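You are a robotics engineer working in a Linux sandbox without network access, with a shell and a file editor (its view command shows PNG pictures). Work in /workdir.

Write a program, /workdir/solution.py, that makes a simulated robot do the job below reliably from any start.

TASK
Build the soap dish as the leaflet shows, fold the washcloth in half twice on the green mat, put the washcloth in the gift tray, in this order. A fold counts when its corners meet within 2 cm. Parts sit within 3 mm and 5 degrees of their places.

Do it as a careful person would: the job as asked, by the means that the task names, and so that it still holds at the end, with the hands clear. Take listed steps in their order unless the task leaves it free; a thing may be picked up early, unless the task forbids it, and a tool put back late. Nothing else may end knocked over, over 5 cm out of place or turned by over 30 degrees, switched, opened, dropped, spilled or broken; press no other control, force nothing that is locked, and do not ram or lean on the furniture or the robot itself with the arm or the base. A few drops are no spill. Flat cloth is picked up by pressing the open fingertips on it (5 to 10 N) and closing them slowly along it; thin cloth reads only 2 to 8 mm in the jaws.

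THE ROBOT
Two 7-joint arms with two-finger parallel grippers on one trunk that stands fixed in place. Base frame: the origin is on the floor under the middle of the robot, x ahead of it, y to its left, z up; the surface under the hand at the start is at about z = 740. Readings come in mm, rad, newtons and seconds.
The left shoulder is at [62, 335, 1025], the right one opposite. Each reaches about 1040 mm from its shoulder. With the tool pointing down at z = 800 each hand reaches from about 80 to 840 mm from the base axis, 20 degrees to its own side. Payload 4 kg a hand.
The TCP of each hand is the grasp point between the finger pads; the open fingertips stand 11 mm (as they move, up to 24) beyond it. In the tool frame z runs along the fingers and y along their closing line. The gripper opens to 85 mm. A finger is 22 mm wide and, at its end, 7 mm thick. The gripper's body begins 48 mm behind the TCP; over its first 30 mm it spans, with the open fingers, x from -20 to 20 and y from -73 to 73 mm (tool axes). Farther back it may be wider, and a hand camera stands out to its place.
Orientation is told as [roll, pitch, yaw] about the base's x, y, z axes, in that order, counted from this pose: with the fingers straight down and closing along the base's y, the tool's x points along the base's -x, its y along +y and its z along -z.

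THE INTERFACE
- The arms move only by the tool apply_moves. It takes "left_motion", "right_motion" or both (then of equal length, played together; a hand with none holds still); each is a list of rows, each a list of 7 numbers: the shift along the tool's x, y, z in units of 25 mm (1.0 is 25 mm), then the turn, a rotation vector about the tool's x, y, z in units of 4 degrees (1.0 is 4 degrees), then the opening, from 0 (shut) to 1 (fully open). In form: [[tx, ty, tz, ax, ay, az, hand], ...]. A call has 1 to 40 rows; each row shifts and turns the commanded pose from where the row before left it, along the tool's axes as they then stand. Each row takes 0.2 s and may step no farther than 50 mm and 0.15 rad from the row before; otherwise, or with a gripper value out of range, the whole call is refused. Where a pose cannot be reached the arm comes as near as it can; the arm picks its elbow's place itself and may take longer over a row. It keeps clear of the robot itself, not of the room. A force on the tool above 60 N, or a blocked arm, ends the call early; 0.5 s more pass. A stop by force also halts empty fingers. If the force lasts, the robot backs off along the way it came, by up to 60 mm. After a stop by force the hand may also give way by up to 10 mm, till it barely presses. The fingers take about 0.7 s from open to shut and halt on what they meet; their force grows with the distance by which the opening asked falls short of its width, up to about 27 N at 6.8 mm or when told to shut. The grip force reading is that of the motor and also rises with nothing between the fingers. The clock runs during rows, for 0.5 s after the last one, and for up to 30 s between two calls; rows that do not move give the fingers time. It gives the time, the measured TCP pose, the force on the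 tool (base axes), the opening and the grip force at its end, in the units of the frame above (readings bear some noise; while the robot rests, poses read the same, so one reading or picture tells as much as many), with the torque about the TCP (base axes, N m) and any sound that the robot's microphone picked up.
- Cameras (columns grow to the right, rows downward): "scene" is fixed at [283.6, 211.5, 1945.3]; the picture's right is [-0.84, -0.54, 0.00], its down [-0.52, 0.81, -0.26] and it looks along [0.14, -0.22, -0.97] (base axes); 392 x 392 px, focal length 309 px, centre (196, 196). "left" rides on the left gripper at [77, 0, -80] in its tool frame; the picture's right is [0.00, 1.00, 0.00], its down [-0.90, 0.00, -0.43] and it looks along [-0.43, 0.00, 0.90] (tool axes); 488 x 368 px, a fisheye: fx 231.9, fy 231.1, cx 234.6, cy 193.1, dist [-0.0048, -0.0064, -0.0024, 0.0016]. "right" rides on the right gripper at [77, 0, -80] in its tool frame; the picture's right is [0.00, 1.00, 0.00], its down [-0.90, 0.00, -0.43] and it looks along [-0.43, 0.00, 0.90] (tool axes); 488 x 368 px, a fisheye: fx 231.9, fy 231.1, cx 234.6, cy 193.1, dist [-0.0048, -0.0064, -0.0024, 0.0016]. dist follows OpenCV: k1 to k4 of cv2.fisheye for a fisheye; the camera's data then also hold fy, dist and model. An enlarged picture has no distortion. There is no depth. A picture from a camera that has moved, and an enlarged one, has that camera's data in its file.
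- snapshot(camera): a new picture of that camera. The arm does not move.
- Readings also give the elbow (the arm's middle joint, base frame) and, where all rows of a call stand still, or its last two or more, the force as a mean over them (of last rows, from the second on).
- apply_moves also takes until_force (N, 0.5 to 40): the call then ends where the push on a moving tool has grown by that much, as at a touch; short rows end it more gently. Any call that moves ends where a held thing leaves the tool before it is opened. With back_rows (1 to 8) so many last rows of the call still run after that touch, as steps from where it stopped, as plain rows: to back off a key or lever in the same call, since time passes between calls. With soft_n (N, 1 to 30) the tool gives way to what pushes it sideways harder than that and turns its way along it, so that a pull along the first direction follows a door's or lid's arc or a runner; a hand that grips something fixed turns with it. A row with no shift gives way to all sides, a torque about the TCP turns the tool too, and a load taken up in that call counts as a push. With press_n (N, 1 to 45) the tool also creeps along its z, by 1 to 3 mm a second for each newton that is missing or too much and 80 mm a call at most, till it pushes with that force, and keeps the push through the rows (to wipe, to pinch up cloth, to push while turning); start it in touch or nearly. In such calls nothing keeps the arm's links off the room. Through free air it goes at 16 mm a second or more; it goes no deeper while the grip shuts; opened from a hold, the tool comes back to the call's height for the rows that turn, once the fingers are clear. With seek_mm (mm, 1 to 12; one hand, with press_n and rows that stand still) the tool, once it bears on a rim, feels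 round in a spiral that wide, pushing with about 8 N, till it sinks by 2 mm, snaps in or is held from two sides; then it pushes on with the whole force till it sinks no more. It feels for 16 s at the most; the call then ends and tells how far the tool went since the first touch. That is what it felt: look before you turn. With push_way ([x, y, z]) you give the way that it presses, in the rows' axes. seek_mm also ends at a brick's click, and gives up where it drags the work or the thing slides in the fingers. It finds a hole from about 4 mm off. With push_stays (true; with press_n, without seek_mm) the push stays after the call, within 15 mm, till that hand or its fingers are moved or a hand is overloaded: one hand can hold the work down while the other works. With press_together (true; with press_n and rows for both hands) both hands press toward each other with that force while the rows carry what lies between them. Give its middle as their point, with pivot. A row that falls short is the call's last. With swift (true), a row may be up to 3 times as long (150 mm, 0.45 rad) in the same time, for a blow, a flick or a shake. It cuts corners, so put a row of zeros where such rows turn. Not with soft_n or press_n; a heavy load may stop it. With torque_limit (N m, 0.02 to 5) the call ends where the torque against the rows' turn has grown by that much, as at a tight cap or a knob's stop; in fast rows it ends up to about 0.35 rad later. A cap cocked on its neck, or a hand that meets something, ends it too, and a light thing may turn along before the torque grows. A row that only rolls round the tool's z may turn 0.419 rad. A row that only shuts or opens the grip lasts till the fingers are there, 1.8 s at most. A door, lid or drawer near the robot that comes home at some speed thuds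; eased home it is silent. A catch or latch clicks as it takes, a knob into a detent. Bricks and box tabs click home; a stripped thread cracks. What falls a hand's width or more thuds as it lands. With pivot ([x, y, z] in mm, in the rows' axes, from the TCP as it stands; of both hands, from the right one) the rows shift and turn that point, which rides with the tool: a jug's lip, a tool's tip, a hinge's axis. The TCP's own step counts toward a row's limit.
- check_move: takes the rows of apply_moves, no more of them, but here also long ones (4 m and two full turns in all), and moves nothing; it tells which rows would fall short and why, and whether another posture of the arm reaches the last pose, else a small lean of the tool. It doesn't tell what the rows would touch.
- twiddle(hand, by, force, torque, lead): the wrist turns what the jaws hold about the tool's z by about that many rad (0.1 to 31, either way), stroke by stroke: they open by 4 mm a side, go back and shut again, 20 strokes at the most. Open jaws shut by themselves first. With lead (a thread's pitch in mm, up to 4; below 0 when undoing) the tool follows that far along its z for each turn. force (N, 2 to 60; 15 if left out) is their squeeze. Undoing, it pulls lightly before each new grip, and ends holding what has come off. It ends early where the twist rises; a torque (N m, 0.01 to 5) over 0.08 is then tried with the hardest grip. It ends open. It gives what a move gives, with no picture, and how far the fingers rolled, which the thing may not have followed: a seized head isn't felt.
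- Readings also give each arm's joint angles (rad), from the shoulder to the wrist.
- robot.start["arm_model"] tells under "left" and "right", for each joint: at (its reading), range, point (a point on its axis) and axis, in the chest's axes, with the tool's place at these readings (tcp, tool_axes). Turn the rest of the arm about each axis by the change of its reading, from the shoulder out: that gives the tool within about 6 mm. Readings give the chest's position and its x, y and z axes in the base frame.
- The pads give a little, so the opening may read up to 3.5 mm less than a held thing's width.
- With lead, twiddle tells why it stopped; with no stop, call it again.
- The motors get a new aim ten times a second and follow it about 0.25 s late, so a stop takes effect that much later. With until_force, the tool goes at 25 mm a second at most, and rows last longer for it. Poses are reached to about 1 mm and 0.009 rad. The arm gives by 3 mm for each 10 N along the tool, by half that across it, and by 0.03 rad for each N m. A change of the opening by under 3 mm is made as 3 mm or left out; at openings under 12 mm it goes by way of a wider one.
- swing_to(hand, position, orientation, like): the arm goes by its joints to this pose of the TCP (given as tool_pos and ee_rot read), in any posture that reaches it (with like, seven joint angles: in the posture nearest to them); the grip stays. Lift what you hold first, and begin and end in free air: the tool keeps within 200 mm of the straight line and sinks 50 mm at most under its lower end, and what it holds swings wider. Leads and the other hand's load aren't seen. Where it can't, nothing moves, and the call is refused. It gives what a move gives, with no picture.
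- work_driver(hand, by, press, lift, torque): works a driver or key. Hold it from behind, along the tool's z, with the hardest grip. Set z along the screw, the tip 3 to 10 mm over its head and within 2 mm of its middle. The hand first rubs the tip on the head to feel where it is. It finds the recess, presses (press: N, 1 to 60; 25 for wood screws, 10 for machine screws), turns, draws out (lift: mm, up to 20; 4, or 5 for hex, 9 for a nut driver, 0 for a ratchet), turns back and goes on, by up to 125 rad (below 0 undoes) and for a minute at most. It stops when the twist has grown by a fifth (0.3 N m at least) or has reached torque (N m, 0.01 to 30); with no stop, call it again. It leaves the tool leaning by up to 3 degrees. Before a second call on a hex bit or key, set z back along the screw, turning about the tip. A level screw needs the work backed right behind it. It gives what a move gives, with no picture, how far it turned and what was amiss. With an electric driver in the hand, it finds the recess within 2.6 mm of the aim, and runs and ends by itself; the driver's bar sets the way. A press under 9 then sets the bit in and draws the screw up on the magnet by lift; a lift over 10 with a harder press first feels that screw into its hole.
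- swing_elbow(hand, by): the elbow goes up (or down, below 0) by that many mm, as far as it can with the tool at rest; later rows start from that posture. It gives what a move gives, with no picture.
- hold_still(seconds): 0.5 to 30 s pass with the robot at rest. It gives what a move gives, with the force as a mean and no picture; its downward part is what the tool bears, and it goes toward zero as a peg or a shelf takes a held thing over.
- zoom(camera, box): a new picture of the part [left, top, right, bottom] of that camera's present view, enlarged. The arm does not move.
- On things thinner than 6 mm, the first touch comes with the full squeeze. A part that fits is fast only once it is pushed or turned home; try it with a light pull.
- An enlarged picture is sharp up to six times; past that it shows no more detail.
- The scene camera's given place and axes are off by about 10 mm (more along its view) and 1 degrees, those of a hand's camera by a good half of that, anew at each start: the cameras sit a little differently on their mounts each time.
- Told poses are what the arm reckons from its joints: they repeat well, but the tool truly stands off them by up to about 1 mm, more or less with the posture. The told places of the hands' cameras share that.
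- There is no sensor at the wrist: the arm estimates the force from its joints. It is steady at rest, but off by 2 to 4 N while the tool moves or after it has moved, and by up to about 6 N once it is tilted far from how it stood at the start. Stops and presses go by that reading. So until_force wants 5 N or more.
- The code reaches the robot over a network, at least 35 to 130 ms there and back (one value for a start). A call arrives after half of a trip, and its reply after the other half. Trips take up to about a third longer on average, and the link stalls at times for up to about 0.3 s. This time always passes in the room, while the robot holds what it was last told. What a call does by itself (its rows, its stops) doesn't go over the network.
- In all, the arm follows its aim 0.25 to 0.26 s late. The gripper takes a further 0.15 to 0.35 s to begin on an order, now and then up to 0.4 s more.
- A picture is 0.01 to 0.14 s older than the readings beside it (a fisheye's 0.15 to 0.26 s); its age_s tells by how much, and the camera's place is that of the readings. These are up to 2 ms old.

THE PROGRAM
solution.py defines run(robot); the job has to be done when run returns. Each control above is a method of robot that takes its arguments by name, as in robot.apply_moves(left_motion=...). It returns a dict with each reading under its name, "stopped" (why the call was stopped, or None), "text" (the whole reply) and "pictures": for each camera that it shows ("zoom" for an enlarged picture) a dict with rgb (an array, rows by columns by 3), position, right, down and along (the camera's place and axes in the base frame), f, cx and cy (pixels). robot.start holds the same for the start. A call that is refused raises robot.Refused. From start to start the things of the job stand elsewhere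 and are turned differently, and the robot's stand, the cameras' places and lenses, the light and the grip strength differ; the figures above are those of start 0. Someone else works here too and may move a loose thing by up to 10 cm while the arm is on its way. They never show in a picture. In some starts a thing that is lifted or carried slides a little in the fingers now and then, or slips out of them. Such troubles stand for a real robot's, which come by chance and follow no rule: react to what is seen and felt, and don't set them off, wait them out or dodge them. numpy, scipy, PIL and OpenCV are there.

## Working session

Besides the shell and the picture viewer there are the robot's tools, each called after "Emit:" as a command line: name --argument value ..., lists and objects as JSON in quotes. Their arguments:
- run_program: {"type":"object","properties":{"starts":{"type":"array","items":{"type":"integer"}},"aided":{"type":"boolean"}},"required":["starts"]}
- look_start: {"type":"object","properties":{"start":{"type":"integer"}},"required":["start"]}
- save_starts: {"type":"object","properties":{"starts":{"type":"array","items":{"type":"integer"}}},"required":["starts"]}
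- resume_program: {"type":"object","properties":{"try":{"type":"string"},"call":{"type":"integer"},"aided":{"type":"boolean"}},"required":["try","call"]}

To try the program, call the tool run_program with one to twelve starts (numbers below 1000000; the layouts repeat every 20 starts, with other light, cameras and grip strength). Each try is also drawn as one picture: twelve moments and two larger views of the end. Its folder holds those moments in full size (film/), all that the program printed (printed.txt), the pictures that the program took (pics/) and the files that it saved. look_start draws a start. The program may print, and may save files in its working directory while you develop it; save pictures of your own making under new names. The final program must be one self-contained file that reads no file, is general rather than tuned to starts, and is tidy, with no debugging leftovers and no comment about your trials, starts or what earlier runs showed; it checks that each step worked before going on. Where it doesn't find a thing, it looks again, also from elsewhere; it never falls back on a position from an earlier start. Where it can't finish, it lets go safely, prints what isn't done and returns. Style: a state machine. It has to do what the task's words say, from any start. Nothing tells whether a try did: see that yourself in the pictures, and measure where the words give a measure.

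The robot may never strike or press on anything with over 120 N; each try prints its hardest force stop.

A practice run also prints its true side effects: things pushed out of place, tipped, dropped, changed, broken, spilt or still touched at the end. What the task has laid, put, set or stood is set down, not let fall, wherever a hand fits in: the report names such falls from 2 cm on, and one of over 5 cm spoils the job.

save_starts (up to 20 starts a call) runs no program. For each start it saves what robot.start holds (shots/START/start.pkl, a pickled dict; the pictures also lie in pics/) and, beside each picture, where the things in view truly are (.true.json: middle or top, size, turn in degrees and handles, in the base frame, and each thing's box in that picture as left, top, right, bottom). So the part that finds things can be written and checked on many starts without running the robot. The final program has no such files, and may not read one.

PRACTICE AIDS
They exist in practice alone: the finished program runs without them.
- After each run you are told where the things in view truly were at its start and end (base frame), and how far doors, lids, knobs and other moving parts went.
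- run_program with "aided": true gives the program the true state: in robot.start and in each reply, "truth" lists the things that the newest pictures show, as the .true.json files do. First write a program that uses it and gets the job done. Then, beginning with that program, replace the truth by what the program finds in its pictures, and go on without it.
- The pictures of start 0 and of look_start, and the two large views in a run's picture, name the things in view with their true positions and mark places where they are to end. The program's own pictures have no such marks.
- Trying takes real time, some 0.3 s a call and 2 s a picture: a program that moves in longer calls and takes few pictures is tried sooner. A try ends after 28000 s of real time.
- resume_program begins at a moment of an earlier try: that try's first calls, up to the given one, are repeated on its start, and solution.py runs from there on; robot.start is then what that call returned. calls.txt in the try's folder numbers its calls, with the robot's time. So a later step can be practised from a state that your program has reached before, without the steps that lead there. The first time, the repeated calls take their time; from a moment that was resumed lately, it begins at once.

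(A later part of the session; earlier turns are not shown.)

```bash
cd /workdir; cat src/s25_plan* src/s27_shapes* src/s30_arms*
```

```text
# ---------------------------------------------------------------- plans: pictures seen from straight above

class Plan:
    """A view redrawn as a square map of the level z; rows run along x and columns along y."""

    def __init__(self, view, centre, half, z, grain=1.0):
        self.grain = grain
        self.origin = np.asarray(centre[:2], float) - half
        steps = np.arange(round(2 * half / grain)) * grain
        self.xy = self.origin + np.stack(np.meshgrid(steps, steps, indexing='ij'), -1)
        self.pixels = view.project(np.dstack([self.xy, np.full(self.xy.shape[:2], z)]))
        self.rgb = view.colours(self.pixels)
        self.seen = np.pad(self.rgb[1:-1, 1:-1].any(2), 1)

    def disc(self, radius):
        size = 2 * round(radius / self.grain) + 1
        return cv2.getStructuringElement(cv2.MORPH_ELLIPSE, (size, size))

    def grown(self, mask, by):
        change = cv2.dilate if by > 0 else cv2.erode
        return change(mask.astype(np.uint8), self.disc(abs(by))) > 0

    def patches(self, mask):
        """The connected patches of a mask, the largest first."""
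        labels, count = ndimage.label(mask)
        return sorted((labels == label + 1 for label in range(count)), key=np.sum, reverse=True)


def tight_box(points):
    """The middle, the direction of the long sides, the length and the width of the least box round points."""
    middle, size, degrees = cv2.minAreaRect(points.astype(np.float32))
    return np.array(middle), math.radians(degrees) + PI / 2 * (size[0] < size[1]), max(size), min(size)


def near_edge(view):
    """Where the mat begins along x."""
    plan = Plan(view, view.eye, 320, MAT, 2.0)
    return plan.xy[plan.grown(is_green(plan.rgb), -4).sum(1) > 20, 0, 0].min() - 4


def grid_marks(view):
    """Pixels that lie on the mat's printed lines, and for each the axis that its line crosses."""
    plan = Plan(view, view.eye, 0.75 * (view.eye[2] - MAT), MAT, 0.5)
    bare = plan.grown(plan.grown(is_green(cv2.blur(plan.rgb, (5, 5))), 1), -7)
    shade = np.log(plan.rgb.sum(2) + 10)
    pixels, axes = [], []
    for axis in range(2):
        ridge = -ndimage.gaussian_filter1d(ndimage.uniform_filter1d(shade, 50, 1 - axis), 2.0, axis, order=2)
        ridge *= ndimage.minimum_filter1d(bare, 50, 1 - axis)
        if not ridge.any():
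            continue
        peaks = (ridge == ndimage.maximum_filter1d(ridge, 61, axis)) & (ridge > 2.5 * ridge[ridge != 0].std())
        peaks &= np.indices(peaks.shape)[1 - axis] % 30 == 0
        pixels.extend(plan.pixels[peaks])
        axes.extend([axis] * peaks.sum())
    return np.reshape(pixels, (-1, 2)), np.array(axes, int)


def fit_mount(views):
    """Finds how a camera sits on its hand from views of the mat's grid. Gives None if they don't tell."""
    marks = [grid_marks(view) for view in views]
    if min(np.bincount(axes, minlength=2).min() for _, axes in marks) < 8:
        return None

    def offsets(mount, origin):
        found = []
        for view, (pixels, axes) in zip(views, marks):
            view.remount(mount)
            across = view.on_level(pixels, MAT)[np.arange(len(axes)), axes]
            found.append(wrap(across - origin[axes], MAT_GRID[axes]))
        return np.concatenate(found)

    axes = np.concatenate([axes for _, axes in marks])
    phases = np.exp(2j * PI * offsets(np.zeros(6), np.zeros(2)) / MAT_GRID[axes])
    origin = [np.angle(phases[axes == axis].sum()) / (2 * PI) * MAT_GRID[axis] for axis in range(2)]
    guess = np.r_[np.zeros(6), origin]
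    for tolerance in (6.0, 2.0, 0.6):
        guess = least_squares(lambda x: np.r_[offsets(x[:6], x[6:]), x[:3] / 30, x[3:6] * 20], guess,
                              loss='cauchy', f_scale=tolerance, x_scale=[1, 1, 1, 0.005, 0.005, 0.005, 1, 1]).x
    print('mount', guess[:3].round(2), np.degrees(guess[3:6]).round(2), len(axes), np.median(abs(offsets(guess[:6], guess[6:]))).round(2))  #DEV
    return guess[:6] if np.median(abs(offsets(guess[:6], guess[6:]))) < 1.0 else None


def fit_gains(views):
    """The factors on red, green and blue that give the mat its plain colour."""
    red, blue = np.median(tints(np.concatenate([view.rgb[is_green(view.rgb)] for view in views])), axis=1)
    return np.exp([MAT_TINT[0] - red, 0, MAT_TINT[1] - blue]).astype(np.float32)


# ---------------------------------------------------------------- rigid things

class Shape:
    """A rigid thing made of boxes (pairs of opposite corners), with tests for three kinds of colour:
    its own, that of its background, and that of things which may cover it.
    Its outline is trusted only above the height lowest.
    """

    def __init__(self, boxes, colour, backing, cover, spacing, lowest=-math.inf):
        self.boxes = np.sort(np.array(boxes, float), axis=1)
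        self.colour, self.backing, self.cover = colour, backing, cover
        self.half, self.top = self.boxes[:, 1, :2].max(0), self.boxes[:, 1, 2].max()
        points, ways = [], []
        for box, axis in itertools.product(self.boxes, range(3)):
            count = math.ceil((box[1, axis] - box[0, axis]) / spacing)
            steps = box[0, axis] + (np.arange(count) + 0.5) / count * (box[1, axis] - box[0, axis])
            for one, other in itertools.product(box[:, (axis + 1) % 3], box[:, (axis + 2) % 3]):
                edge = np.column_stack([steps, np.full(count, one), np.full(count, other)])
                points.append(np.roll(edge, axis, axis=1))
                ways.append(np.tile(np.eye(3)[axis], (count, 1)))
        points, ways = np.concatenate(points), np.concatenate(ways)
        keep = points[:, 2] > lowest
        self.points, self.ways = points[keep], ways[keep]

    def outline(self, view, place):
        """Points of the outline that the view shows, and the outward ways there, in the shape's axes."""
        eye = (view.eye - place[:3]) @ axes_of(place)
        outward = np.cross(self.ways, self.points - eye)
        outward /= length(outward)[:, None] + 1e-9
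        before, after = (rays_meet(self.boxes, eye, self.points + step * outward) for step in (-0.2, 0.2))
        outward *= np.where(before, 1, -1)[:, None]
        points, outward = self.points[before != after], outward[before != after]
        beyond = placed(points + 1.5 * outward, place)
        shown = (rays_meet(self.boxes, eye, points - 1.5 * outward) & ~rays_meet(self.boxes, eye, points + 1.5 * outward)
                 & ~view.behind_fingers(beyond) & view.shows(beyond))
        return points[shown], outward[shown]

    def stencils(self, yaw, grain):
        """Filters that average a plan over the shape's footprint, turned by yaw, and over a band around it."""
        count = math.ceil((length(self.boxes[..., :2]).max() + 14) / grain)
        local = turned(np.stack(np.mgrid[-count:count + 1, -count:count + 1], -1) * grain, -yaw)[..., None, :]
        gap = np.maximum(self.boxes[:, 0, :2] - local, local - self.boxes[:, 1, :2]).max(-1).min(-1)
        return [(part / part.sum()).astype(np.float32) for part in (gap <= 0, (gap > 5) & (gap < 11))]

    def candidates(self, view, centre, half, z):
        """Rough poses at the height z at which the view shows something like this shape, the likeliest first."""
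        grain = 2.0 if self.boxes.max() < 100 else 4.0
        plan = Plan(view, centre, half, z + self.top, grain)
        blank = np.isnan(plan.rgb[..., 0])
        masks = [np.where(blank, 0.6, test(plan.rgb) | self.cover(plan.rgb)).astype(np.float32)
                 for test in (self.colour, self.backing)]
        yaws = np.arange(36) * PI / 36
        scores = np.array([sum(cv2.filter2D(mask, -1, stencil, borderType=cv2.BORDER_CONSTANT)
                               for mask, stencil in zip(masks, self.stencils(yaw, grain))) - 1 for yaw in yaws])
        best, found = cv2.GaussianBlur(scores.max(0), (0, 0), 0.8), []
        while best.max() > 0.45 and len(found) < 16:
            cell = np.unravel_index(best.argmax(), best.shape)
            found.append(pose(*plan.xy[cell], z, yaws[scores[:, cell[0], cell[1]].argmax()]))
            local = abs(turned(plan.xy - plan.xy[cell], -found[-1][5]))
            best[(local < self.half + [15, 7]).all(-1)] = 0
        return found

    def edges(self, view, place, reach):
        """Pairs the outline with the edges of the shape's colour that lie within reach of it.

        Gives the points, their outward ways, the edges' pixels, the ways in the picture (a pixel's width
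        long, in mm), and which points have an edge. Points under a cover are left out.
        """
        points, outward = self.outline(view, place)
        if len(points) < 12:
            return None
        pixels = view.project(placed(points, place))
        ways = view.project(placed(points + outward, place)) - pixels
        scale = length(ways)[:, None] + 1e-9
        ways /= scale
        margin = 3
        half = int(np.clip(reach * np.median(scale), 2, 60)) + margin
        steps = np.arange(-half, half + 1)
        middle = steps[margin:-margin]
        strips = view.colours(pixels[:, None] + steps[None, :, None] * ways[:, None])
        blank = ndimage.maximum_filter1d(np.isnan(strips[..., 0]), 2 * margin + 1)[:, margin:-margin]
        strips = np.nan_to_num(strips)
        tint = np.stack(tints(strips), -1)
        score = length(tint[:, 4:] - tint[:, :-4])[:, 1:-1] * (1 - 0.5 * abs(middle) / half)
        score *= self.colour(strips)[:, :-2 * margin] & self.backing(strips)[:, 2 * margin:] & ~blank
        best, found = score.argmax(1), score.max(1) > 0.08
        hues = strips[np.arange(len(points))[:, None], best[:, None] + np.arange(2 * margin + 1)]
        hues -= hues.mean(-1, keepdims=True)
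        contrast = hues[:, :1] - hues[:, -1:]
        share = ((hues - hues[:, -1:]) * contrast).sum(-1) / ((contrast ** 2).sum(-1) + 1e-9)
        offset = middle[best] - margin - 0.5 + np.clip(share, 0, 1).sum(1)
        bare = found | ~(self.cover(strips[:, half]) | blank[:, half - margin])
        return [part[bare] for part in (points, outward, pixels + offset[:, None] * ways, ways / scale, found)]

    def fit(self, view, guess, slack, reach, partly=False):
        """Moves a pose till the outline lies on the picture's edges; slack tells how far each part may be off.

        Gives the pose and a grade from 0 to 1: the share of the outline that matches, as a mean over its
        four sides or, if the shape is only partly in sight, over all that shows.
        """
        def misses(change):
            return ((view.project(placed(points, guess + change * slack)) - edges) * ways).sum(1)

        change = np.zeros(6)
        for span in (reach, reach, reach / 2, 2.0, 1.2):
            pairs = self.edges(view, guess + change * slack, span)
            if pairs is None or pairs[-1].sum() < 12:
                return guess, 0.0
            points, outward, edges, ways, found = pairs
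            tolerance = max(span / 2, 1.8 * np.median(length(ways)))
            for _ in range(5):
                miss = misses(change)
                slopes = np.column_stack([(misses(change + 1e-3 * step) - miss) / 1e-3 for step in np.eye(6)])
                weighted = slopes.T * found / (1 + (2 * miss / tolerance) ** 2)
                change -= np.linalg.solve(weighted @ slopes + np.eye(6), weighted @ miss + change)
        matched = found & (abs(misses(change)) < tolerance + 0.1)
        sides = np.round(np.arctan2(outward[:, 1], outward[:, 0]) / (PI / 2)) % 4
        shares = [matched[sides == side].mean() if (sides == side).sum() >= 5 else 0.0 for side in range(4)]
        return guess + change * slack, matched.mean() if partly else np.mean(shares)

    def find(self, view, yaw):
        """All poses at which the view shows this shape standing on the mat, turned end for end to lie near a yaw."""
        fits = [self.fit(view, guess, LYING, 8.0) for guess in self.candidates(view, view.eye, 330, MAT)]
        return [np.r_[place[:5], yaw + wrap(place[5] - yaw, PI)] for place, grade in fits if grade > GOOD_GRADE]


def block(size, colour, spacing, lowest=-math.inf):
    half = np.array(size) / 2
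    return Shape([[-half, half]], colour, lambda rgb: ~colour(rgb), is_nothing, spacing, lowest)


def frame_boxes():
    boxes = []
    for side in (-1, 1):
        boxes.append([[-81, side * 34.3, 0], [81, side * 39, 17]])
        boxes.append([[-81, side * 22.2, 0], [81, side * 34.3, POCKET_FLOOR]])
        boxes.append([[side * 69, -22.2, 0], [side * 79, 22.2, 8.8]])
        for start, end in zip([-81] + [u + 6.8 for u in POCKETS], [u - 6.8 for u in POCKETS] + [81]):
            boxes.append([[start, side * 22.2, POCKET_FLOOR], [end, side * 34.3, 17]])
    return boxes


POCKETS = (-65, -39, -13, 13, 39, 65)
POCKET_FLOOR = 10.0
TRAY_FLOOR = 745.0
FRAME = Shape(frame_boxes(), is_brown, is_green, is_part, 2.0, lowest=9.5)
TRAY = Shape([[[-134, -109, 0], [134, 109, 24]]], is_white, is_green, is_goods, 5.0, lowest=5)
TRAY_HOLLOW = Shape([[[-129, -104, 0], [129, 104, 24]]], is_white, is_white, is_goods, 5.0, lowest=5)
SLAT = block((66.6, 11.8, 18), is_tan, 1.0)
SEATED_SLAT = block((66.6, 11.8, 18), is_pale, 1.0, lowest=0)
TOPPLED_SLAT = block((66.6, 17.8, 12), is_tan, 1.0)
SOAP = block((77.4, 51.4, 25), is_violet, 1.5)

GOOD_GRADE = 0.6
LYING = pose(20, 20, 0.2, 0.3)              # slack of a thing that lies flat at a known height
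KNOWN = pose(0.3, 0.3, 0.2, 0.004)           # ... that has just been measured
LOOSE = pose(20, 20, 4, 0.3, 0.1)           # ... that may lie on something
GRIPPED = pose(10, 10, 0.1, 0.01, 0.005)    # ... that sits in the fingers as it was taken
SLIPPED = pose(10, 10, 4, 0.01, 0.2)        # ... that has moved in them


Part = namedtuple('Part', 'shape place')


def best_fit(view, shapes, guess):
    """The part, of any of these shapes, that best matches a view near a guessed pose, and its grade."""
    fits = [(shape, *shape.fit(view, guess, LOOSE, 8.0)) for shape in shapes]
    return max(((Part(shape, place), grade * (place[2] - shape.top > MAT - 9)) for shape, place, grade in fits),
               key=lambda fit: fit[1])


def seat(frame, pocket):
    """The pose of a slat in this pocket of the frame."""
    return pose(*placed(np.array([pocket, 0, POCKET_FLOOR + SLAT.top]), frame), frame[5] + PI / 2)


def flanks(view, slat):
    """The colours from 4 mm within to 4 mm beyond each long side of a slat at this pose, near its middle."""
    points, outward = SLAT.outline(view, slat)
    steps = np.linspace(-4, 4, 33)[:, None]
    sides = [(abs(points[:, 0]) < 14) & (side * outward[:, 1] > 0.5) for side in (-1, 1)]
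    return [np.median(view.colours(view.project(placed(points[side, None] + steps * outward[side, None], slat))), axis=0)
            for side in sides if side.any()]


def overhang(flank):
    """How far the wood stands out over the mat beyond where it should end."""
    redness = flank[:, 0] - math.exp(MAT_TINT[0] + 0.03) * flank[:, 1]
    return 8 * (redness > max(0.5 * redness[4:8].mean(), 5)).mean() - 4


def soap_seat(frame):
    return raised(frame, POCKET_FLOOR + 2 * SLAT.top + SOAP.top)


# ---------------------------------------------------------------- arms

READY = {'left': pose(430, 230, 1000, PI), 'right': pose(430, -330, 1000, PI)}
PARKED = {'left': pose(330, 400, 1000, PI), 'right': pose(330, -400, 1000, PI)}


def bearing(hand, point):
    return heading(np.asarray(point[:2]) - SHOULDER[hand][:2])


def wrist_yaw(hand, point, yaw, period=PI):
    """Of the yaws that differ from this one by whole periods, the one in the middle of the wrist's range."""
    middle = bearing(hand, point) + PI
    return middle + wrap(yaw - middle, period)


def shortfall(hand, place):
    """How far the wrist would have to be beyond its reach, outward or inward, at this pose."""
    span = length(place[:3] - HAND_LENGTH * tool_axes(place)[:, 2] - SHOULDER[hand])
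    return max(span - ARM_REACH, ARM_FOLDED - span, 0.0)


def lookout(point, height, yaw, pitch=0.2):
    """The pose that puts the hand's camera this high over a point of the mat."""
    place = pose(point[0], point[1], MAT + height, yaw, pitch)
    place[:3] -= tool_axes(place) @ CAMERA
    return place


def within_reach(hand, place):
    """This pose, pitched no more than the arm needs to reach it, or as helps most."""
    options = [place + pose(0, 0, 0, pitch=pitch) for pitch in sorted(np.arange(-11, 12) * 0.05, key=abs)]
    return min(options, key=lambda option: shortfall(hand, option))


class Arms:
    """Both arms with their grippers and cameras."""

    def __init__(self, robot):
        self.robot = robot
        self.reading = robot.hold_still(seconds=0.5)
        self.asked = {hand: min(self.width(hand), FULL_WIDTH) for hand in HANDS}
        self.mount = {hand: np.zeros(6) for hand in HANDS}
        self.gains = {hand: np.ones(3, np.float32) for hand in HANDS}
        self.strained = set()
        self.lens = {hand: robot.snapshot(camera=hand)['pictures'][hand] for hand in HANDS}

    def width(self, hand):
        return self.reading[hand + '_width']

    def place(self, hand):
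        """The measured pose, with a yaw that counts the wrist's whole turns."""
        point = self.reading[hand + '_tool_pos']
        roll, pitch, yaw = self.reading[hand + '_ee_rot']
        rough = PI + bearing(hand, point) - SIDE[hand] * self.reading[hand + '_joint angles'][6]
        return pose(*point, rough + wrap(yaw - rough), pitch, roll)

    def play(self, paths, **options):
        """Plays (pose, width) paths of equal length. Gives the reason if that was stopped."""
        for first in range(0, len(next(iter(paths.values()))), 40):
            motions = {}
            for hand, path in paths.items():
                before, rows = self.place(hand), []
                for place, width in path[first:first + 40]:
                    axes = tool_axes(before)
                    shift = (place[:3] - before[:3]) @ axes / 25
                    turn = Rotation.from_matrix(axes.T @ tool_axes(place)).as_rotvec(degrees=True) / 4
                    rows.append([*shift.tolist(), *turn.tolist(), float(width) / FULL_WIDTH])
                    before, self.asked[hand] = place, width
                motions[hand + '_motion'] = rows
            self.reading = self.robot.apply_moves(**motions, **options)
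            for line in self.reading['text'].split('\n'):  #DEV
                if any(w in line for w in ('reach', 'heard', 'sound', 'left the', 'blocked', 'above')): print('  !!', line[:170])  #DEV
            if self.reading['stopped']:
                return self.reading['stopped']
            misses = {hand: self.place(hand) - path[:first + 40][-1][0] for hand, path in paths.items()}
            if not options:
                self.strained |= {hand for hand, miss in misses.items() if length(miss[:3]) > 10 or length(miss[3:]) > 0.06}
                if any(length(m[:3]) > 10 or length(m[3:]) > 0.06 for m in misses.values()): print('  !! strained', misses)  #DEV
            if any(length(miss[:3]) > 15 for miss in misses.values()):
                return 'fell short'
        return None

    def move(self, routes, width=None, step=40.0, rest=0, **options):
        """Takes each hand along straight lines through its poses, in step with the other hand."""
        paths = {hand: [] for hand in routes}
        starts = {hand: self.place(hand) for hand in routes}
        for goals in zip(*routes.values()):
            legs = {hand: goal - starts[hand] for hand, goal in zip(routes, goals)}
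            count = math.ceil(max(max(length(leg[:3]) / step, length(leg[3:]) / 0.12, 1) for leg in legs.values()))
            for hand, leg in legs.items():
                opening = self.asked[hand] if width is None else width
                paths[hand] += [(starts[hand] + leg * (row + 1) / count, opening) for row in range(count)]
                starts[hand] = starts[hand] + leg
        return self.play({hand: path + path[-1:] * rest for hand, path in paths.items()}, **options)

    def go(self, hand, *goals, **options):
        return self.move({hand: goals}, **options)

    def way_to(self, hand, goal):
        """A route to a pose that rises first if it lies higher and comes down last if it lies lower."""
        start = self.place(hand)
        climb = goal[2] - start[2]
        return raised(start, min(climb, 40)) if climb > 0 else raised(goal, min(-climb, 40)), goal

    def travel(self, hand, goal, **options):
        return self.go(hand, *self.way_to(hand, goal), **options)

    def station(self, hand, goal):
        """Takes an empty hand to a pose for looking and the other one out of its way, from a plain posture if need be."""
        for _ in range(2):
            self.relax()
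            routes = {each: self.way_to(each, goal if each == hand else PARKED[each]) for each in HANDS}
            self.move(routes, width=FULL_WIDTH, rest=2)
            if not self.strained:
                break

    def grip(self, hand, *widths, **options):
        return self.play({hand: [(self.place(hand), width) for width in widths]}, **options)

    def swing(self, hand, goal):
        """Goes to a pose by the joints, ending with the elbow up and the wrist in the middle of its range."""
        for farther in (0, 100, 200):
            place = goal + pose(farther, 0, 0)
            try:
                self.reading = self.robot.swing_to(hand=hand, position=place[:3].tolist(),
                                                   orientation=place[3:].tolist(), like=[0, 0.4, 0, 1.5, 0, 1.2, 0])
                return
            except self.robot.Refused:
                self.go(hand, np.r_[place[:3], 0, 0, self.place(hand)[5]] + pose(100, 0, 0))

    def relax(self):
        """If an arm has fallen short of a pose, takes the hands up and apart and gives that arm its plain posture again."""
        strained = sorted(self.strained)
        for hand in HANDS if strained else ():
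            place = self.place(hand)
            lift, away = max(READY[hand][2] - 60 - place[2], 0), PARKED[hand][1] - place[1]
            if self.go(hand, raised(place, lift)) or hand not in strained:
                place = self.place(hand) + pose(0, np.clip(away, -200, 200), 0)
                self.go(hand, place, raised(place, max(READY[hand][2] - 60 - place[2], 0)))
        for hand in strained:
            self.swing(hand, PARKED[hand])
        self.strained = set()

    def look(self, hand, point, radius):
        """An enlarged view of what lies within the radius of a point."""
        place, lens = self.place(hand), self.lens[hand]
        local = ((np.asarray(point[:3]) - place[:3]) @ tool_axes(place) - CAMERA) @ CAMERA_AXES
        off_axis = math.atan2(length(local[:2]), local[2])
        centre = [lens['cx'], lens['cy']] + lens['f'] * off_axis * unit(heading(local))
        half = min(lens['f'] * math.atan2(radius, length(local)), 170.0)
        centre = np.clip(centre, half + 8, np.array(lens['rgb'].shape[1::-1]) - half - 8)
        reply = self.robot.zoom(camera=hand, box=np.r_[centre - half, centre + half].tolist())
        self.truth = reply.get('truth')  #DEV
        return View(reply['pictures']['zoom'], self.mount[hand], self.gains[hand], place, self.width(hand))
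```

```bash
cd /workdir; cat src/s40_dish*
```

```text
# ---------------------------------------------------------------- the soap dish

CARRY = 776.0                   # a part's underside clears the tray's rim and the other parts
RIM = FRAME.top - POCKET_FLOOR  # how deep the pockets are
HOVER = 38.0                    # how far over a grasp the hand stops to look

# A grip turns the hand by turn against the part, shuts from opening to size and reaches bite below the
# part's top; along and across set it off from the part's middle. Each list has its best grip first.
Grip = namedtuple('Grip', 'turn size opening bite along across lean', defaults=(0, 0, 0))
GRIPS = {
    SLAT: [Grip(0, 12, 22, 7), Grip(0, 12, 17, 7), Grip(0, 12, 17, 7, 14), Grip(0, 12, 17, 7, -14)],
    TOPPLED_SLAT: [Grip(PI / 2, 67, 77, 6, lean=-0.5), Grip(PI / 2, 67, 77, 3, lean=0.8)],
    SOAP: [Grip(0, 52, 66, 16), Grip(0, 52, 59, 12), Grip(PI / 2, 78, 85, 14), Grip(0, 52, 62, 5)],
}
ASKEW_GRIPS = [Grip(0, 14, 30, 7), Grip(PI / 2, 67, 85, 7), Grip(PI / 2, 67, 85, 7, 0, 8), Grip(PI / 2, 67, 85, 7, 0, -8),
               Grip(0, 14, 30, 7, 16), Grip(0, 14, 30, 7, -16)]
PAIR_GRIPS = [Grip(PI / 2, 67, 85, 7, across=side * 10) for side in (1, -1)]

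# A lump is what shows of a slat that lies askew, or of two that touch.
Lump = namedtuple('Lump', 'place width')


def grip_spot(place, grip, height=0.0):
    return placed(np.array([grip.along, grip.across, height]), place)


def grasp_pose(part, grip):
    """The right tool's pose for this grip, leaning if it has to reach."""
    tips = grip_spot(part.place, grip, part.shape.top - grip.bite)
    depth = tip_depth(grip.size)
    grasp = pose(*tips[:2], tips[2] + depth, wrist_yaw('right', tips, part.place[5] + grip.turn), grip.lean)
    if not grip.lean:
        grasp = within_reach('right', grasp)
    grasp[:3] = tips - depth * tool_axes(grasp)[:, 2]
    return grasp


def tool_for(tool, part, goal):
    """The right tool's pose that brings a part which it holds to the goal, or to the goal turned end for end."""
    moved = follow(tool, part, goal)
    return follow(tool, part, goal + pose(0, 0, 0, wrist_yaw('right', moved, moved[5]) - moved[5]))


def outside(points, centre, yaw, half):
    """How far points lie outside an upright box of these half sizes; below zero if they are within it."""
    return (abs(turned(points[..., :2] - centre[:2], -yaw)) - half).max(-1)


def outside_fingers(points, place, grip):
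    return outside(points, grip_spot(place, grip), place[5] + grip.turn, [11, grip.opening / 2 + 12])


class DishStates:
    """The states that build the dish, all with the right hand. Each returns the next state."""

    def scan(self, spots, height):
        """Views from over these spots, one after the other."""
        for spot in spots:
            place = within_reach('right', lookout([max(spot[0], 350), spot[1]], height, PI))
            if shortfall('right', place) < 10:
                self.arms.station('right', place)
                yield self.arms.look('right', [*spot, MAT], 1.1 * height)

    def look_down(self, thing, yaw):
        """A close view from over a thing."""
        yaw = wrist_yaw('right', thing, yaw)
        self.arms.station('right', within_reach('right', lookout(thing, 170, yaw, 0.0)))
        return self.arms.look('right', [*thing[:2], MAT + 20], 115)

    def locate(self, shape, near):
        """Finds the frame or the tray on the mat, looking first where it was last seen."""
        spots = ([] if near is None else [near[:2]]) + [(x, y) for x in (560, 400, 700) for y in (-280, -80, -450)]
        for view in self.scan(spots, 340 if shape is TRAY else 280):
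            for place in shape.find(view, 0.0 if near is None else near[5]):
                return place
        raise Trouble('the tray was not found' if shape is TRAY else 'the frame was not found')

    def view_frame(self):
        """Measures the frame from above, searching for it if it has been moved."""
        for _ in range(3):
            view = self.look_down(self.frame, self.frame[5] + PI / 2)
            frame, grade = FRAME.fit(view.without(self.seated_slats()), self.frame, LYING, 6.0)
            print('    frame', (frame - self.frame)[[0, 1, 2]].round(1), 'grade %.2f' % grade)  #DEV
            if grade > GOOD_GRADE:
                self.frame = frame
                return view
            self.frame = self.locate(FRAME, self.frame)
        raise Trouble('the frame could not be measured')

    def seated_slats(self):
        return [Part(SLAT, seat(self.frame, pocket)) for pocket in POCKETS if pocket not in self.empty]

    def is_seated(self, view, pocket):
        """Whether a slat stands upright in this pocket. Under the soap it counts as it was last seen."""
        goal, slack = seat(self.frame, pocket), max(self.visits['inspect_dish'] - 25, 0) / 20
        sides = flanks(view, goal)
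        if any(is_violet(side).mean() > 0.1 for side in sides):
            return pocket not in self.empty
        if max((abs(overhang(side)) for side in sides), default=math.inf) > 1.7 + slack:
            if pocket not in self.empty: print('    UNSEATED', pocket, [overhang(side) for side in sides])  #DEV
            return False
        slat, grade = SEATED_SLAT.fit(view, goal, LYING, 2.5, partly=True)
        if pocket in self.empty: print('    seated?', pocket, ((slat - goal)[:3] @ axes_of(goal)).round(1), (slat - goal)[5].round(3), '%.2f' % grade)  #DEV
        return grade > 0.5 and abs((slat - goal)[:2] @ unit(goal[5])) < 1.6 + slack

    def inspect_dish(self):
        """Looks at the dish and goes on with whatever it lacks."""
        view = self.view_frame()
        self.empty = [pocket for pocket in POCKETS if not self.is_seated(view, pocket)]
        if self.empty:
            self.lump = self.nearest_lump(view, self.frame, 150)
            in_way = self.lump and outside(self.lump.place, self.frame, self.frame[5], FRAME.half) < 28
            return self.grab_lump if in_way else self.find_parts
        return self.inspect_soap

    def inspect_soap(self):
        view, goal = self.arms.look('right', raised(self.frame, 40), 100), soap_seat(self.frame)
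        soap, grade = SOAP.fit(view, goal, LYING, 10.0)
        print('    soap', (soap - goal).round(2), grade)  #DEV
        if grade < GOOD_GRADE:
            self.done.discard('dish')
            return self.find_parts
        miss = length(soap[:2] - goal[:2])
        tolerance = 2.6 if 'dish' in self.done or self.visits.get('set_soap', 0) > 2 else 1.8
        if miss < tolerance and abs(wrap(soap[5] - goal[5], PI)) < 0.06:
            self.done.add('dish')
            return None if 'tray' in self.done else self.plan_work
        if 'set_soap' in self.visits and miss < 4:
            self.soap_aim[:2] -= 0.7 * (soap - goal)[:2]
        self.done.discard('dish')
        self.parts = [Part(SOAP, soap)]
        return self.pick_part

    def over_tray(self, points, margin=0.0):
        return outside(points, self.tray, self.tray[5], TRAY.half) < margin

    def in_stock_area(self, points):
        """Which points lie on the mat, short of the leaflet with its pictures of parts."""
        return (points[..., 0] > self.edge + 2) & (points[..., 0] < self.edge + 500)

    def nearest_lump(self, view, centre, half):
        """The slat-sized patch of loose wood that lies nearest a centre, or None."""
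        plan = Plan(view.without(self.seated_slats()), centre, half, MAT + 20)
        pale = is_pale(plan.rgb) & (is_tan(plan.rgb) | ~self.over_tray(plan.xy, 25))
        wood = pale | is_tan(plan.rgb) & (plan.grown(pale, 4) | self.over_tray(plan.xy))
        wood &= self.in_stock_area(view.on_level(plan.pixels.reshape(-1, 2), MAT)).reshape(wood.shape)
        wood = plan.grown(plan.grown(wood, -3), 3)
        joined = wood | plan.grown(wood, 12) & np.isnan(plan.rgb[..., 0])
        joined = wood | plan.grown(plan.grown(joined, -5), 5)
        lumps = []
        for patch in plan.patches(joined):
            middle, yaw, long, wide = tight_box(plan.xy[patch])
            print('    patch', middle.round(), round(yaw, 2), round(long), round(wide)) if long > 20 else 0  #DEV
            if plan.seen[plan.grown(patch, 2)].all() and 35 < long < 100 and 8 < wide < 60:
                lumps.append(Lump(pose(*middle, MAT + 20, yaw), wide))
        for place in (seat(self.frame, pocket) for pocket in self.empty):
            covered = (wood & (outside(plan.xy, place, place[5], [18, 3]) < 0)).sum() * plan.grain ** 2
            if covered > 120 and all(length(lump.place[:2] - place[:2]) > 25 for lump in lumps):
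                lumps.append(Lump(place, 0))
        lumps = [lump for lump in lumps if all(length(lump.place[:2] - ghost) > 15 for ghost in self.ghosts)]
        return min(lumps, key=lambda lump: length(lump.place[:2] - centre[:2]), default=None)

    def loose_parts(self, view):
        """The soap and the slats that a view shows to lie free."""
        view, parts = view.without(self.seated_slats() if self.empty else []), []
        for shapes in ([SOAP], [SLAT, TOPPLED_SLAT]):
            for guess in shapes[0].candidates(view, view.eye, 230, MAT + 3 + shapes[0].top):
                part, grade = best_fit(view, shapes, guess)
                taken = [other.place[:2] for other in parts] + self.ghosts
                new = all(length(part.place[:2] - other) > 10 for other in taken)
                if grade > GOOD_GRADE and new and self.in_stock_area(part.place):
                    parts.append(part)
        return parts

    def wanted(self):
        return [part for part in self.parts if (part.shape is SOAP) != bool(self.empty)]

    def find_parts(self):
        """Looks for the next part in the tray, then by the frame, then farther round them."""
        middle = (self.tray[:2] + self.frame[:2]) / 2
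        around = [middle + offset for offset in ([0, 0], [0, 200], [0, -200], [230, 0], [-120, 170], [-120, -170])]
        for number, view in enumerate(self.scan([self.tray[:2], self.frame[:2] + [40, 0]] + around, 250)):
            self.parts = self.loose_parts(view)
            if number == 0:
                tray, grade = TRAY.fit(view, self.tray, LYING, 8.0)
                print('    tray', (tray - self.tray)[:2].round(1), 'grade %.2f' % grade, len(self.parts))  #DEV
                self.tray = tray if grade > GOOD_GRADE else self.locate(TRAY, self.tray)
                self.stock = self.parts
            if self.wanted():
                return self.pick_part
            self.lump = self.empty and self.nearest_lump(view, view.eye, 170)
            if self.lump:
                return self.grab_lump
        if self.ghosts:
            self.ghosts = []
            return self.inspect_dish
        raise Trouble('a slat was not found' if self.empty else 'the soap was not found')

    def obstacles(self, but):
        """Points on the edges of the tray, the dish and the loose parts, but for a part at one place."""
        loose = [part for part in self.stock + self.parts if length(part.place[:2] - but[:2]) > 10]
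        things = self.furniture() + [Part(TRAY_HOLLOW, self.tray)] + self.seated_slats() + loose
        return np.concatenate([placed(shape.points, place) for shape, place in things])

    def failures(self, place, grip):
        return sum(grip == old and length(place[:2] - spot[:2]) < 15 for spot, old in self.failed_grips)

    def clearance(self, place, grip, level):
        """How far the fingers keep from what stands round a place, when their tips go down to a level."""
        points = self.obstacles(place)
        return outside_fingers(points[points[:, 2] > level], place, grip).min(initial=2)

    def merit(self, part, grip):
        """Rates a grip by the room for its fingers, the arm's reach, its rank and how often it has failed."""
        grasp = grasp_pose(part, grip)
        room = self.clearance(part.place, grip, min(part.place[2] + part.shape.top - grip.bite - 3, MAT + 20))
        reach = max(shortfall('right', raised(grasp, height)) for height in (0, HOVER))
        rank = GRIPS[part.shape].index(grip)
        return room - reach - 3 * abs(grasp[4] - grip.lean) - 0.7 * rank - 8 * self.failures(part.place, grip)

    def close_look(self, rough, grip):
        """Hovers over a part and gives it as it truly lies; None for a part that is gone or a slat that lies askew."""
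        self.arms.travel('right', raised(grasp_pose(rough, grip), HOVER), width=max(grip.opening, 30), rest=2)
        view = self.arms.look('right', rough.place, 65)
        (shape, place), grade = best_fit(view, [SOAP] if rough.shape is SOAP else [SLAT, TOPPLED_SLAT], rough.place)
        print('    close', '%.2f' % grade, place.round(2), shape.top, tuple(np.round(grip, 1).tolist()))  #DEV
        floor = TRAY_FLOOR if self.over_tray(place) else MAT
        if shape is SOAP and length(place[:2] - self.frame[:2]) < 20:
            floor = soap_seat(self.frame)[2] - SOAP.top
        if grade > 0.7 and abs(place[2] - shape.top - floor) < 5 and abs(place[4]) < 0.08:
            return Part(shape, shape.fit(view, pose(*place[:2], floor + shape.top, place[5]), LYING, 3.0)[0])
        return Part(shape, place) if shape is SOAP and grade > GOOD_GRADE else None

    def pick_part(self):
        """Takes whichever wanted part gives the best grip."""
        rough, grip = max(((part, grip) for part in self.wanted() for grip in GRIPS[part.shape]),
                          key=lambda choice: self.merit(*choice))
        cramped = rough.shape is SLAT and self.clearance(rough.place, grip, MAT + 13) < -4
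        part = None if cramped else self.close_look(rough, grip)
        if part and part.shape is not rough.shape and not self.failures(part.place, grip):
            self.failed_grips.append((part.place, grip))
            self.parts = [part]
            return self.pick_part
        if part and part.shape is rough.shape and self.take(part, grip):
            if part.shape is TOPPLED_SLAT or abs(self.holding - grip.size) > 2.5:
                return self.put_aside
            return self.set_soap if part.shape is SOAP else self.set_slat
        self.failed_grips.append((rough.place, grip))
        if rough.shape is not SOAP and (part is None or len(self.failed_grips) > 2):
            self.lump = Lump(rough.place, 0)
            return self.grab_lump
        return self.inspect_dish

    def grab_lump(self):
        """Takes a slat that lies askew or against another, reaching as low as what lies round it allows."""
        rough = self.lump.place
        lump = self.nearest_lump(self.look_down(rough, rough[5]), rough, 90)
        if lump is None or length(lump.place[:2] - rough[:2]) > 25:
            self.ghosts.append(rough[:2])
            return self.find_parts
        points, floor = self.obstacles(lump.place), TRAY_FLOOR if self.over_tray(lump.place) else MAT
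        levels = {grip: points[outside_fingers(points, lump.place, grip) < -2, 2].max(initial=floor + 2) + 1.5
                  for grip in (PAIR_GRIPS if lump.width > 25 else []) + ASKEW_GRIPS}
        grip = min(levels, key=lambda grip: levels[grip] - 2 * self.clearance(lump.place, grip, levels[grip])
                   + 15 * self.failures(lump.place, grip) + list(levels).index(grip))
        print('    lump', lump.place.round(2), round(lump.width), tuple(np.round(grip, 1).tolist()), levels[grip].round())  #DEV
        part = Part(SLAT, pose(*lump.place[:2], levels[grip] + grip.bite - SLAT.top, lump.place[5]))
        self.arms.travel('right', raised(grasp_pose(part, grip), HOVER), width=grip.opening)
        if self.take(part, grip):
            return self.put_aside
        self.failed_grips.append((lump.place, grip))
        self.lump = lump
        stuck = sum(self.failures(lump.place, grip) for grip in levels) % 3 == 2
        return self.nudge_lump if stuck else self.inspect_dish

    def nudge_lump(self):
        """Presses on a slat that the fingers can't get round, and slides it a little toward free room."""
        arms, place, points = self.arms, self.lump.place, self.obstacles(self.lump.place)[:, :2]
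        away = place[:2] - points[np.argmin(length(points - place[:2]))]
        way = unit(heading(self.tray[:2] - place[:2] if self.over_tray(place) else away))
        spot = touching('right', place[:2] + 3 * way, MAT + 10, wrist_yaw('right', place, place[5]), 0)
        arms.travel('right', raised(spot, 45), width=0, rest=3)
        arms.go('right', spot, step=3, until_force=5)
        arms.go('right', arms.place('right') + pose(*20 * way, 0), step=3, press_n=3)
        arms.go('right', raised(arms.place('right'), HOVER))
        return self.inspect_dish

    def take(self, part, grip):
        """Goes down round a part, shuts the fingers on it and lifts it. Tells whether they hold it."""
        arms, grasp, shut = self.arms, grasp_pose(part, grip), max(grip.size - 14, 0)
        arms.go('right', raised(grasp, 24), width=grip.opening, rest=1)
        arms.go('right', grasp, step=3, until_force=7)
        landed = arms.place('right')[2] > grasp[2] + 0.6 * grip.bite
        if not landed:
            arms.grip('right', shut)
        print('    take', (arms.place('right')[2] - grasp[2]).round(1), arms.width('right'))  #DEV
        if landed or arms.width('right') < shut + 7:
            arms.grip('right', grip.opening)
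            arms.go('right', raised(grasp, HOVER))
            return False
        self.held, self.held_by, self.holding = part, arms.place('right'), arms.width('right')
        self.misses = 0
        self.done.clear()
        arms.go('right', raised(self.held_by, max(CARRY + part.shape.top - part.place[2], 15)), step=15, rest=2)
        if self.still_holds():
            self.failed_grips = []
        return self.still_holds()

    def still_holds(self):
        if self.holding and self.arms.width('right') < self.arms.asked['right'] + 6:
            print('    LOST', self.arms.width('right'))  #DEV
            self.holding = None
        return self.holding is not None

    def let_go(self, gap, rise):
        """Takes the weight of the arm off the part, opens the fingers by a gap and draws them straight up."""
        self.arms.go('right', raised(self.arms.place('right'), 1.2))
        self.arms.grip('right', min(self.arms.width('right') + gap, FULL_WIDTH))
        self.holding = None
        self.arms.go('right', raised(self.arms.place('right'), rise), step=15)

    def measure_held(self):
        """The held part's pose as the camera sees it, or None if that isn't plain to see."""
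        shape, tool = self.held.shape, self.arms.place('right')
        expected = follow(self.held.place, self.held_by, tool)
        view = self.arms.look('right', expected, shape.boxes.max() + 18)
        place, grade = shape.fit(view, expected, GRIPPED, 4.0, partly=True)
        print('    held', ((place - expected)[:3] @ axes_of(expected)).round(1), '%.2f' % grade)  #DEV
        if grade < 0.75:
            slipped, slipped_grade = shape.fit(view, expected, SLIPPED, 14.0, partly=True)
            print('    slipped?', ((slipped - expected)[:3] @ axes_of(expected)).round(1), slipped[4].round(2), '%.2f' % slipped_grade)  #DEV
            if slipped_grade > grade + 0.2:
                place, grade = slipped, slipped_grade
        return place if grade > GOOD_GRADE else None

    def line_up(self, place_in):
        """Brings the held part over its place in the frame and measures both. Gives the tool's pose for
        setting it down, or None if the part is lost, sits badly in the fingers or the frame has been moved.
        """
        arms, goal = self.arms, place_in(self.frame)
        over = raised(tool_for(self.held_by, self.held.place, goal), max(CARRY + self.held.shape.top - goal[2], 12))
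        if shortfall('right', over) > 15:
            return None
        arms.travel('right', over, step=30, rest=2)
        held = self.measure_held() if self.still_holds() else None
        if held is None:
            return None
        view = arms.look('right', (2 * goal + self.frame) / 3, 95).without(self.seated_slats() + [(self.held.shape, held)])
        frame, grade = FRAME.fit(view, self.frame, KNOWN, 2.0, partly=True)
        print('    frame', (frame - self.frame)[[0, 1, 2]].round(1), 'grade %.2f' % grade)  #DEV
        return tool_for(arms.place('right'), held, place_in(frame)) if grade > 0.5 else None

    def set_slat(self):
        """Lowers the slat into the first empty pocket; if it meets the rim, lifts it and aims anew."""
        arms, pocket = self.arms, self.empty[0]
        goal = self.line_up(lambda frame: seat(frame, pocket))
        if goal is None:
            return self.put_aside
        print('    correction', (goal - arms.place('right')).round(2))  #DEV
        arms.go('right', raised(goal, 17), raised(goal, RIM + 3), step=10)
        arms.go('right', raised(goal, -2.5), step=1.7, until_force=5)
        print('    short by', (arms.place('right') - goal).round(1)[:3])  #DEV
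        if not self.still_holds():
            return self.put_aside
        if arms.place('right')[2] - goal[2] > 2.5:
            self.misses += 1
            arms.go('right', raised(goal, 20), step=10)
            return self.set_slat if self.misses < 3 else self.put_aside
        self.let_go(4, 30)
        return self.inspect_dish

    def set_soap(self):
        goal = self.line_up(lambda frame: soap_seat(frame) + self.soap_aim)
        if goal is None:
            return self.put_aside
        self.arms.go('right', raised(goal, 6), step=10)
        self.arms.go('right', raised(goal, -4), step=1.7, until_force=5)
        print('    short by', (self.arms.place('right') - goal).round(1)[:3])  #DEV
        self.let_go(12, 40)
        return self.inspect_dish

    def put_aside(self):
        """Sets the held part down where the tray has most room, to be taken anew; a toppled slat is stood up."""
        if self.still_holds():
            shape, place = self.held
            roll, height = 0.0, shape.top
            if shape is TOPPLED_SLAT:
                roll, height = math.copysign(1.35, self.held_by[4] * math.sin(self.held_by[5] - place[5])), 10.5
            spots = [pose(*placed(np.array([x, y, TRAY_FLOOR - MAT + height]), self.tray), self.tray[5] + turn, 0, roll)
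                     for x in range(-90, 91, 10) for y in range(-70, 71, 10) for turn in (0, PI / 2)]
            tools, points = [tool_for(self.held_by, place, spot) for spot in spots], self.obstacles(place)
            goal = tools[np.argmax([outside(points, spot, spot[5], shape.half + 18).min()
                                    - shortfall('right', raised(tool, HOVER)) for spot, tool in zip(spots, tools)])]
            print('    aside', goal.round(2))  #DEV
            self.arms.travel('right', raised(goal, CARRY + 10 - TRAY_FLOOR), step=30)
            self.arms.go('right', raised(goal, -10), step=3, until_force=6)
            self.let_go(12, HOVER)
            self.stock = self.stock + [Part(shape, follow(place, self.held_by, goal))]
        elif self.arms.place('right')[2] < CARRY + 30:
            self.arms.go('right', raised(self.arms.place('right'), 30))
        return self.inspect_dish
```

```bash
cd /workdir; cat src/s50_outline* src/s90_job*
```

```text
# ---------------------------------------------------------------- the cloth in pictures

CLOTH_SIDE = 266.0
CLOTH_THICK = 4.5
PACE = 2.0                      # between the points of an outline

# The least and the greatest lengths of the sides, shortest first, of a cloth that lies neatly with no, one or two folds.
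NEAT_SIDES = [([260] * 4, [285] * 4),
              ([124, 124, 264, 272], [139, 139, 277, 282]),
              ([125] * 4, [139, 139, 139, 149])]
OUTER_SPAN = 254.5              # what the top and the bottom layer of the second fold measure together
HEM_HEIGHT = 28.0               # of the top layer's end, which stands up a little

# A corner's index counts along the outline, inward is the heading of its bisector, and its grade
# tells from 0 to 1 how much it is like one of the cloth's own corners.
Corner = namedtuple('Corner', 'index point inward grade')


def cloth_patch(plan, bare):
    """The patch of cloth in a plan, or None. Glare counts as cloth only where bare says that nothing white lies."""
    pink = is_pink(plan.rgb)
    patches = plan.patches(plan.grown(plan.grown(pink | is_glaring(plan.rgb) & bare, -2), 2))[:5]
    patch = max(patches, key=lambda patch: (patch & pink).sum(), default=None)
    if patch is None or patch.sum() * plan.grain ** 2 < 2500 or (patch & pink).sum() * plan.grain ** 2 < 500:
        return None
    return ndimage.binary_fill_holes(plan.grown(plan.grown(patch, 2), -2))


def hem_depth(view, corner, out, along):
    """How far within a corner the top layer ends: just short of the innermost dark gap along the cloth's side."""
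    depths, runs, slants = np.arange(-4, 48, 0.25), np.arange(-10, 11), np.linspace(-0.4, 0.4, 17)
    rises = []
    for slant in slants:
        points = corner[:2] - (depths + slant * runs[:, None])[..., None] * out + (runs[:, None, None] - 19) * along
        colours = view.colours(view.project(np.dstack([points, np.full(points.shape[:2], corner[2])])))
        rises.append(ndimage.gaussian_filter1d(np.log(colours[..., 1] + 5).mean(0), 2, order=1))
    best = np.max(rises, axis=0)
    lines = np.flatnonzero((best == ndimage.maximum_filter1d(best, 9)) & (best > max(0.55 * best[depths > 4].max(), 0.015)))
    if not len(lines):
        return math.inf
    return depths[lines[-1]] + 14 * slants[np.argmax(rises, axis=0)[lines[-1]]] + CLOTH_THICK / 2


class Outline:
    """The rim of the cloth as a plan shows it, running anticlockwise."""

    def __init__(self, plan, patch):
        self.plan, self.patch = plan, patch
        self.middle, self.area = plan.xy[patch].mean(0), patch.sum() * plan.grain ** 2
        cells = max(cv2.findContours(patch.astype(np.uint8), cv2.RETR_EXTERNAL, cv2.CHAIN_APPROX_NONE)[0], key=len)
        rim = ndimage.gaussian_filter1d(plan.xy[cells[:, 0, 1], cells[:, 0, 0]], 1.5, axis=0, mode='wrap')
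        rim = rim if cv2.contourArea(rim.astype(np.float32), oriented=True) > 0 else rim[::-1]
        run = np.r_[0, np.cumsum(length(np.diff(rim, axis=0)))]
        self.points = np.column_stack([np.interp(np.arange(0, run[-1], PACE), run, part) for part in rim.T])
        self.corners = self.find_corners()

    def chords(self, span):
        """From each point, the ways to the points that lie this far ahead and behind along the rim."""
        return [np.roll(self.points, side * round(span / PACE), axis=0) - self.points for side in (-1, 1)]

    def angles(self, span):
        """The inner angle at each point, measured over this span."""
        ahead, behind = (np.arctan2(chord[:, 1], chord[:, 0]) for chord in self.chords(span))
        return (behind - ahead) % (2 * PI)

    def find_corners(self):
        wide, close = self.angles(30), self.angles(8)
        both, ahead = wide + close, self.chords(30)[0]
        tips = np.flatnonzero((both == ndimage.minimum_filter1d(both, 21, mode='wrap')) & (wide < 2.3))
        grades = np.clip((2.5 - close) / 0.6, 0, 1) * np.clip(1.4 - abs(wide - PI / 2) / 0.5, 0.2, 1)
        return [Corner(tip, self.points[tip], heading(ahead[tip]) + wide[tip] / 2, grades[tip]) for tip in tips]

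    def between(self, first, second):
        """The rim from one corner on to another."""
        count = (second.index - first.index) % len(self.points)
        return np.roll(self.points, -first.index, axis=0)[:count + 1]

    def edge_grade(self, first, second):
        """How much two corners are like the ends of one of the cloth's own edges: by the rim from one on to the other,
        and by how they face each other.
        """
        run, chord = len(self.between(first, second)) * PACE, second.point - first.point
        rim = np.clip([1.5 - abs(run - CLOTH_SIDE) / 40, (length(chord) / run - 0.5) / 0.45], 0, 1).prod()
        skew = abs(wrap(np.array([first.inward - PI / 4, second.inward - 0.75 * PI]) - heading(chord))).max()
        facing = np.clip([1.5 - abs(length(chord) + 4 - CLOTH_SIDE) / 20, 1.5 - skew / 0.2], 0, 1).prod()
        return (0.4 * rim + 0.6 * facing) * math.sqrt(first.grade * second.grade)

    def edges(self):
        """All pairs of corners with their grades as the ends of an edge."""
        return [(self.edge_grade(*pair), *pair) for pair in itertools.permutations(self.corners, 2)]

    def quad(self):
        """The corners, anticlockwise, of four straight lines fitted to the rim; and how far the rim strays from them."""
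        middle, yaw, long, wide = tight_box(self.points)
        local, lines, stray = turned(self.points - middle, -yaw), [], 0.0
        sides = np.argmax(np.column_stack([local, -local]) - np.array([long, wide, long, wide]) / 2, axis=1)
        for side in range(4):
            out, along = turned(local[sides == side], -side * PI / 2).T
            if len(out) < 10:
                return None, math.inf
            slope, offset = np.polyfit(along, out, 1)
            stray = max(stray, abs(out - offset - slope * along).max())
            lines.append([*turned([1, -slope], side * PI / 2), offset])
        pairs = np.stack([lines, np.roll(lines, -1, axis=0)], 1)
        return middle + turned(np.linalg.solve(pairs[..., :2], pairs[..., 2:])[..., 0], yaw), stray

    def folds(self, slack):
        """How many folds the cloth has, if it lies neatly but for some slack; else None."""
        corners, stray = self.quad()
        if stray < 9.5 + slack:
            sides = np.sort(length(corners - np.roll(corners, 1, axis=0)))
            for folds, (least, most) in enumerate(NEAT_SIDES):
                if (sides + slack > least).all() and (sides - slack < most).all():
                    return folds
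        return None

    def agrees(self, view, centre):
        """Whether a later view shows the rim near a centre where it was."""
        near = length(self.points - centre[:2]) < 90
        inward = turned(np.subtract(*self.chords(8))[near], PI / 2)
        inward *= 11 / length(inward)[:, None]
        probes = np.stack([self.points[near] + inward, self.points[near] - inward])
        probes = np.dstack([probes, np.full(probes.shape[:2], MAT + 8)])
        shown = (view.shows(probes) & ~view.behind_fingers(probes.reshape(-1, 3)).reshape(2, -1)).all(0)
        colours = view.colours(view.project(probes))
        inside, beyond = (is_pink(colours) | is_glaring(colours))[0, shown], is_pink(colours)[1, shown]
        print('    agrees', shown.sum(), (inside & ~beyond).mean().round(2))  #DEV
        return shown.sum() > 5 and (inside & ~beyond).mean() > 0.6

# ---------------------------------------------------------------- the job

STEPS = {'dish': 'build the soap dish', 'folds': 'fold the washcloth twice', 'tray': 'put the washcloth in the tray'}
MOST_VISITS = 70


class Job(DishStates, ClothStates):
    """The state machine: what is known so far, and the states that begin and end the job."""

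    def __init__(self, robot):
        self.arms = Arms(robot)
        self.done, self.visits = set(), {}
        self.frame = self.tray = self.edge = None
        self.empty = list(POCKETS)                      # the pockets that have no slat yet
        self.parts, self.stock = [], []                 # the loose parts last seen, and those in the tray
        self.lump, self.ghosts = None, []               # a lump to take, and spots where there was none after all
        self.held = self.held_by = self.holding = None  # a part and the tool when it was taken, and the jaws' width
        self.misses, self.failed_grips = 0, []
        self.soap_aim = pose(0, 0, 0)                   # makes up for where the soap came to lie before
        self.work = self.spot = self.cloth = None       # where to fold, where to look, and the outline last seen
        self.folds, self.open_end = 0, np.zeros(2)      # the folds made, and the way to the corner where the layers end
        self.openings, self.tried_tips = 0, []          # the tries at laying it out, and the spots pinched in vain
        self.last_area = None                           # what it covered before it was last laid out

    def get_ready(self):
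        for hand in HANDS:
            self.arms.swing(hand, READY[hand])
        return self.calibrate

    def calibrate(self):
        """Learns each hand camera's mount and colour cast from three views of the mat."""
        arms, views = self.arms, {hand: [] for hand in HANDS}
        ahead = 520 + 50 * ((self.visits['calibrate'] - 1) % 3)
        spots = {'left': (ahead, 190), 'right': (ahead, -240)}
        for twist, height in ((-1.4, 240), (0, 330), (1.4, 240)):
            arms.move({hand: [lookout(spots[hand], height, PI + twist * SIDE[hand])] for hand in HANDS},
                      width=FULL_WIDTH, rest=2)
            for hand in HANDS:
                views[hand].append(arms.look(hand, [*spots[hand], MAT], 0.9 * height))
        mounts = {hand: fit_mount(views[hand]) for hand in HANDS}
        if any(mount is None for mount in mounts.values()):
            return self.calibrate
        arms.mount, arms.gains = mounts, {hand: fit_gains(views[hand]) for hand in HANDS}
        arms.move({'left': [PARKED['left']], 'right': [READY['right']]})
        return self.survey

    def survey(self):
        self.tray = self.locate(TRAY, None)
        self.frame = self.locate(FRAME, self.tray - pose(150, 0, 0))
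        self.edge = near_edge(self.arms.look('right', self.frame, 250))
        print('    edge', self.edge)  #DEV
        return self.inspect_dish

    def leave(self):
        """Sets down whatever the hands still hold and takes them clear of the work."""
        arms = self.arms
        if self.holding:
            self.put_aside()
        for hand in HANDS:
            if arms.asked[hand] == 0:
                arms.go(hand, raised(arms.place(hand), MAT + 40 - arms.place(hand)[2]), step=5, until_force=6)
                self.release([hand])
        arms.station('right', PARKED['right'])

    def run(self, state):
        try:
            while state:
                name = state.__name__
                print(name, self.arms.reading['t'])  #DEV
                self.visits[name] = self.visits.get(name, 0) + 1
                if self.visits[name] > MOST_VISITS:
                    raise Trouble('too many tries at ' + name.replace('_', ' '))
                state = state()
        except (Trouble, self.arms.robot.Refused) as trouble:
            print('Stopped:', trouble)


def run(robot):
    job = Job(robot)
    job.run(job.get_ready)
    job.run(job.leave)
    for step, words in STEPS.items():
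        print('Done:' if step in job.done else 'NOT done:', words)
```

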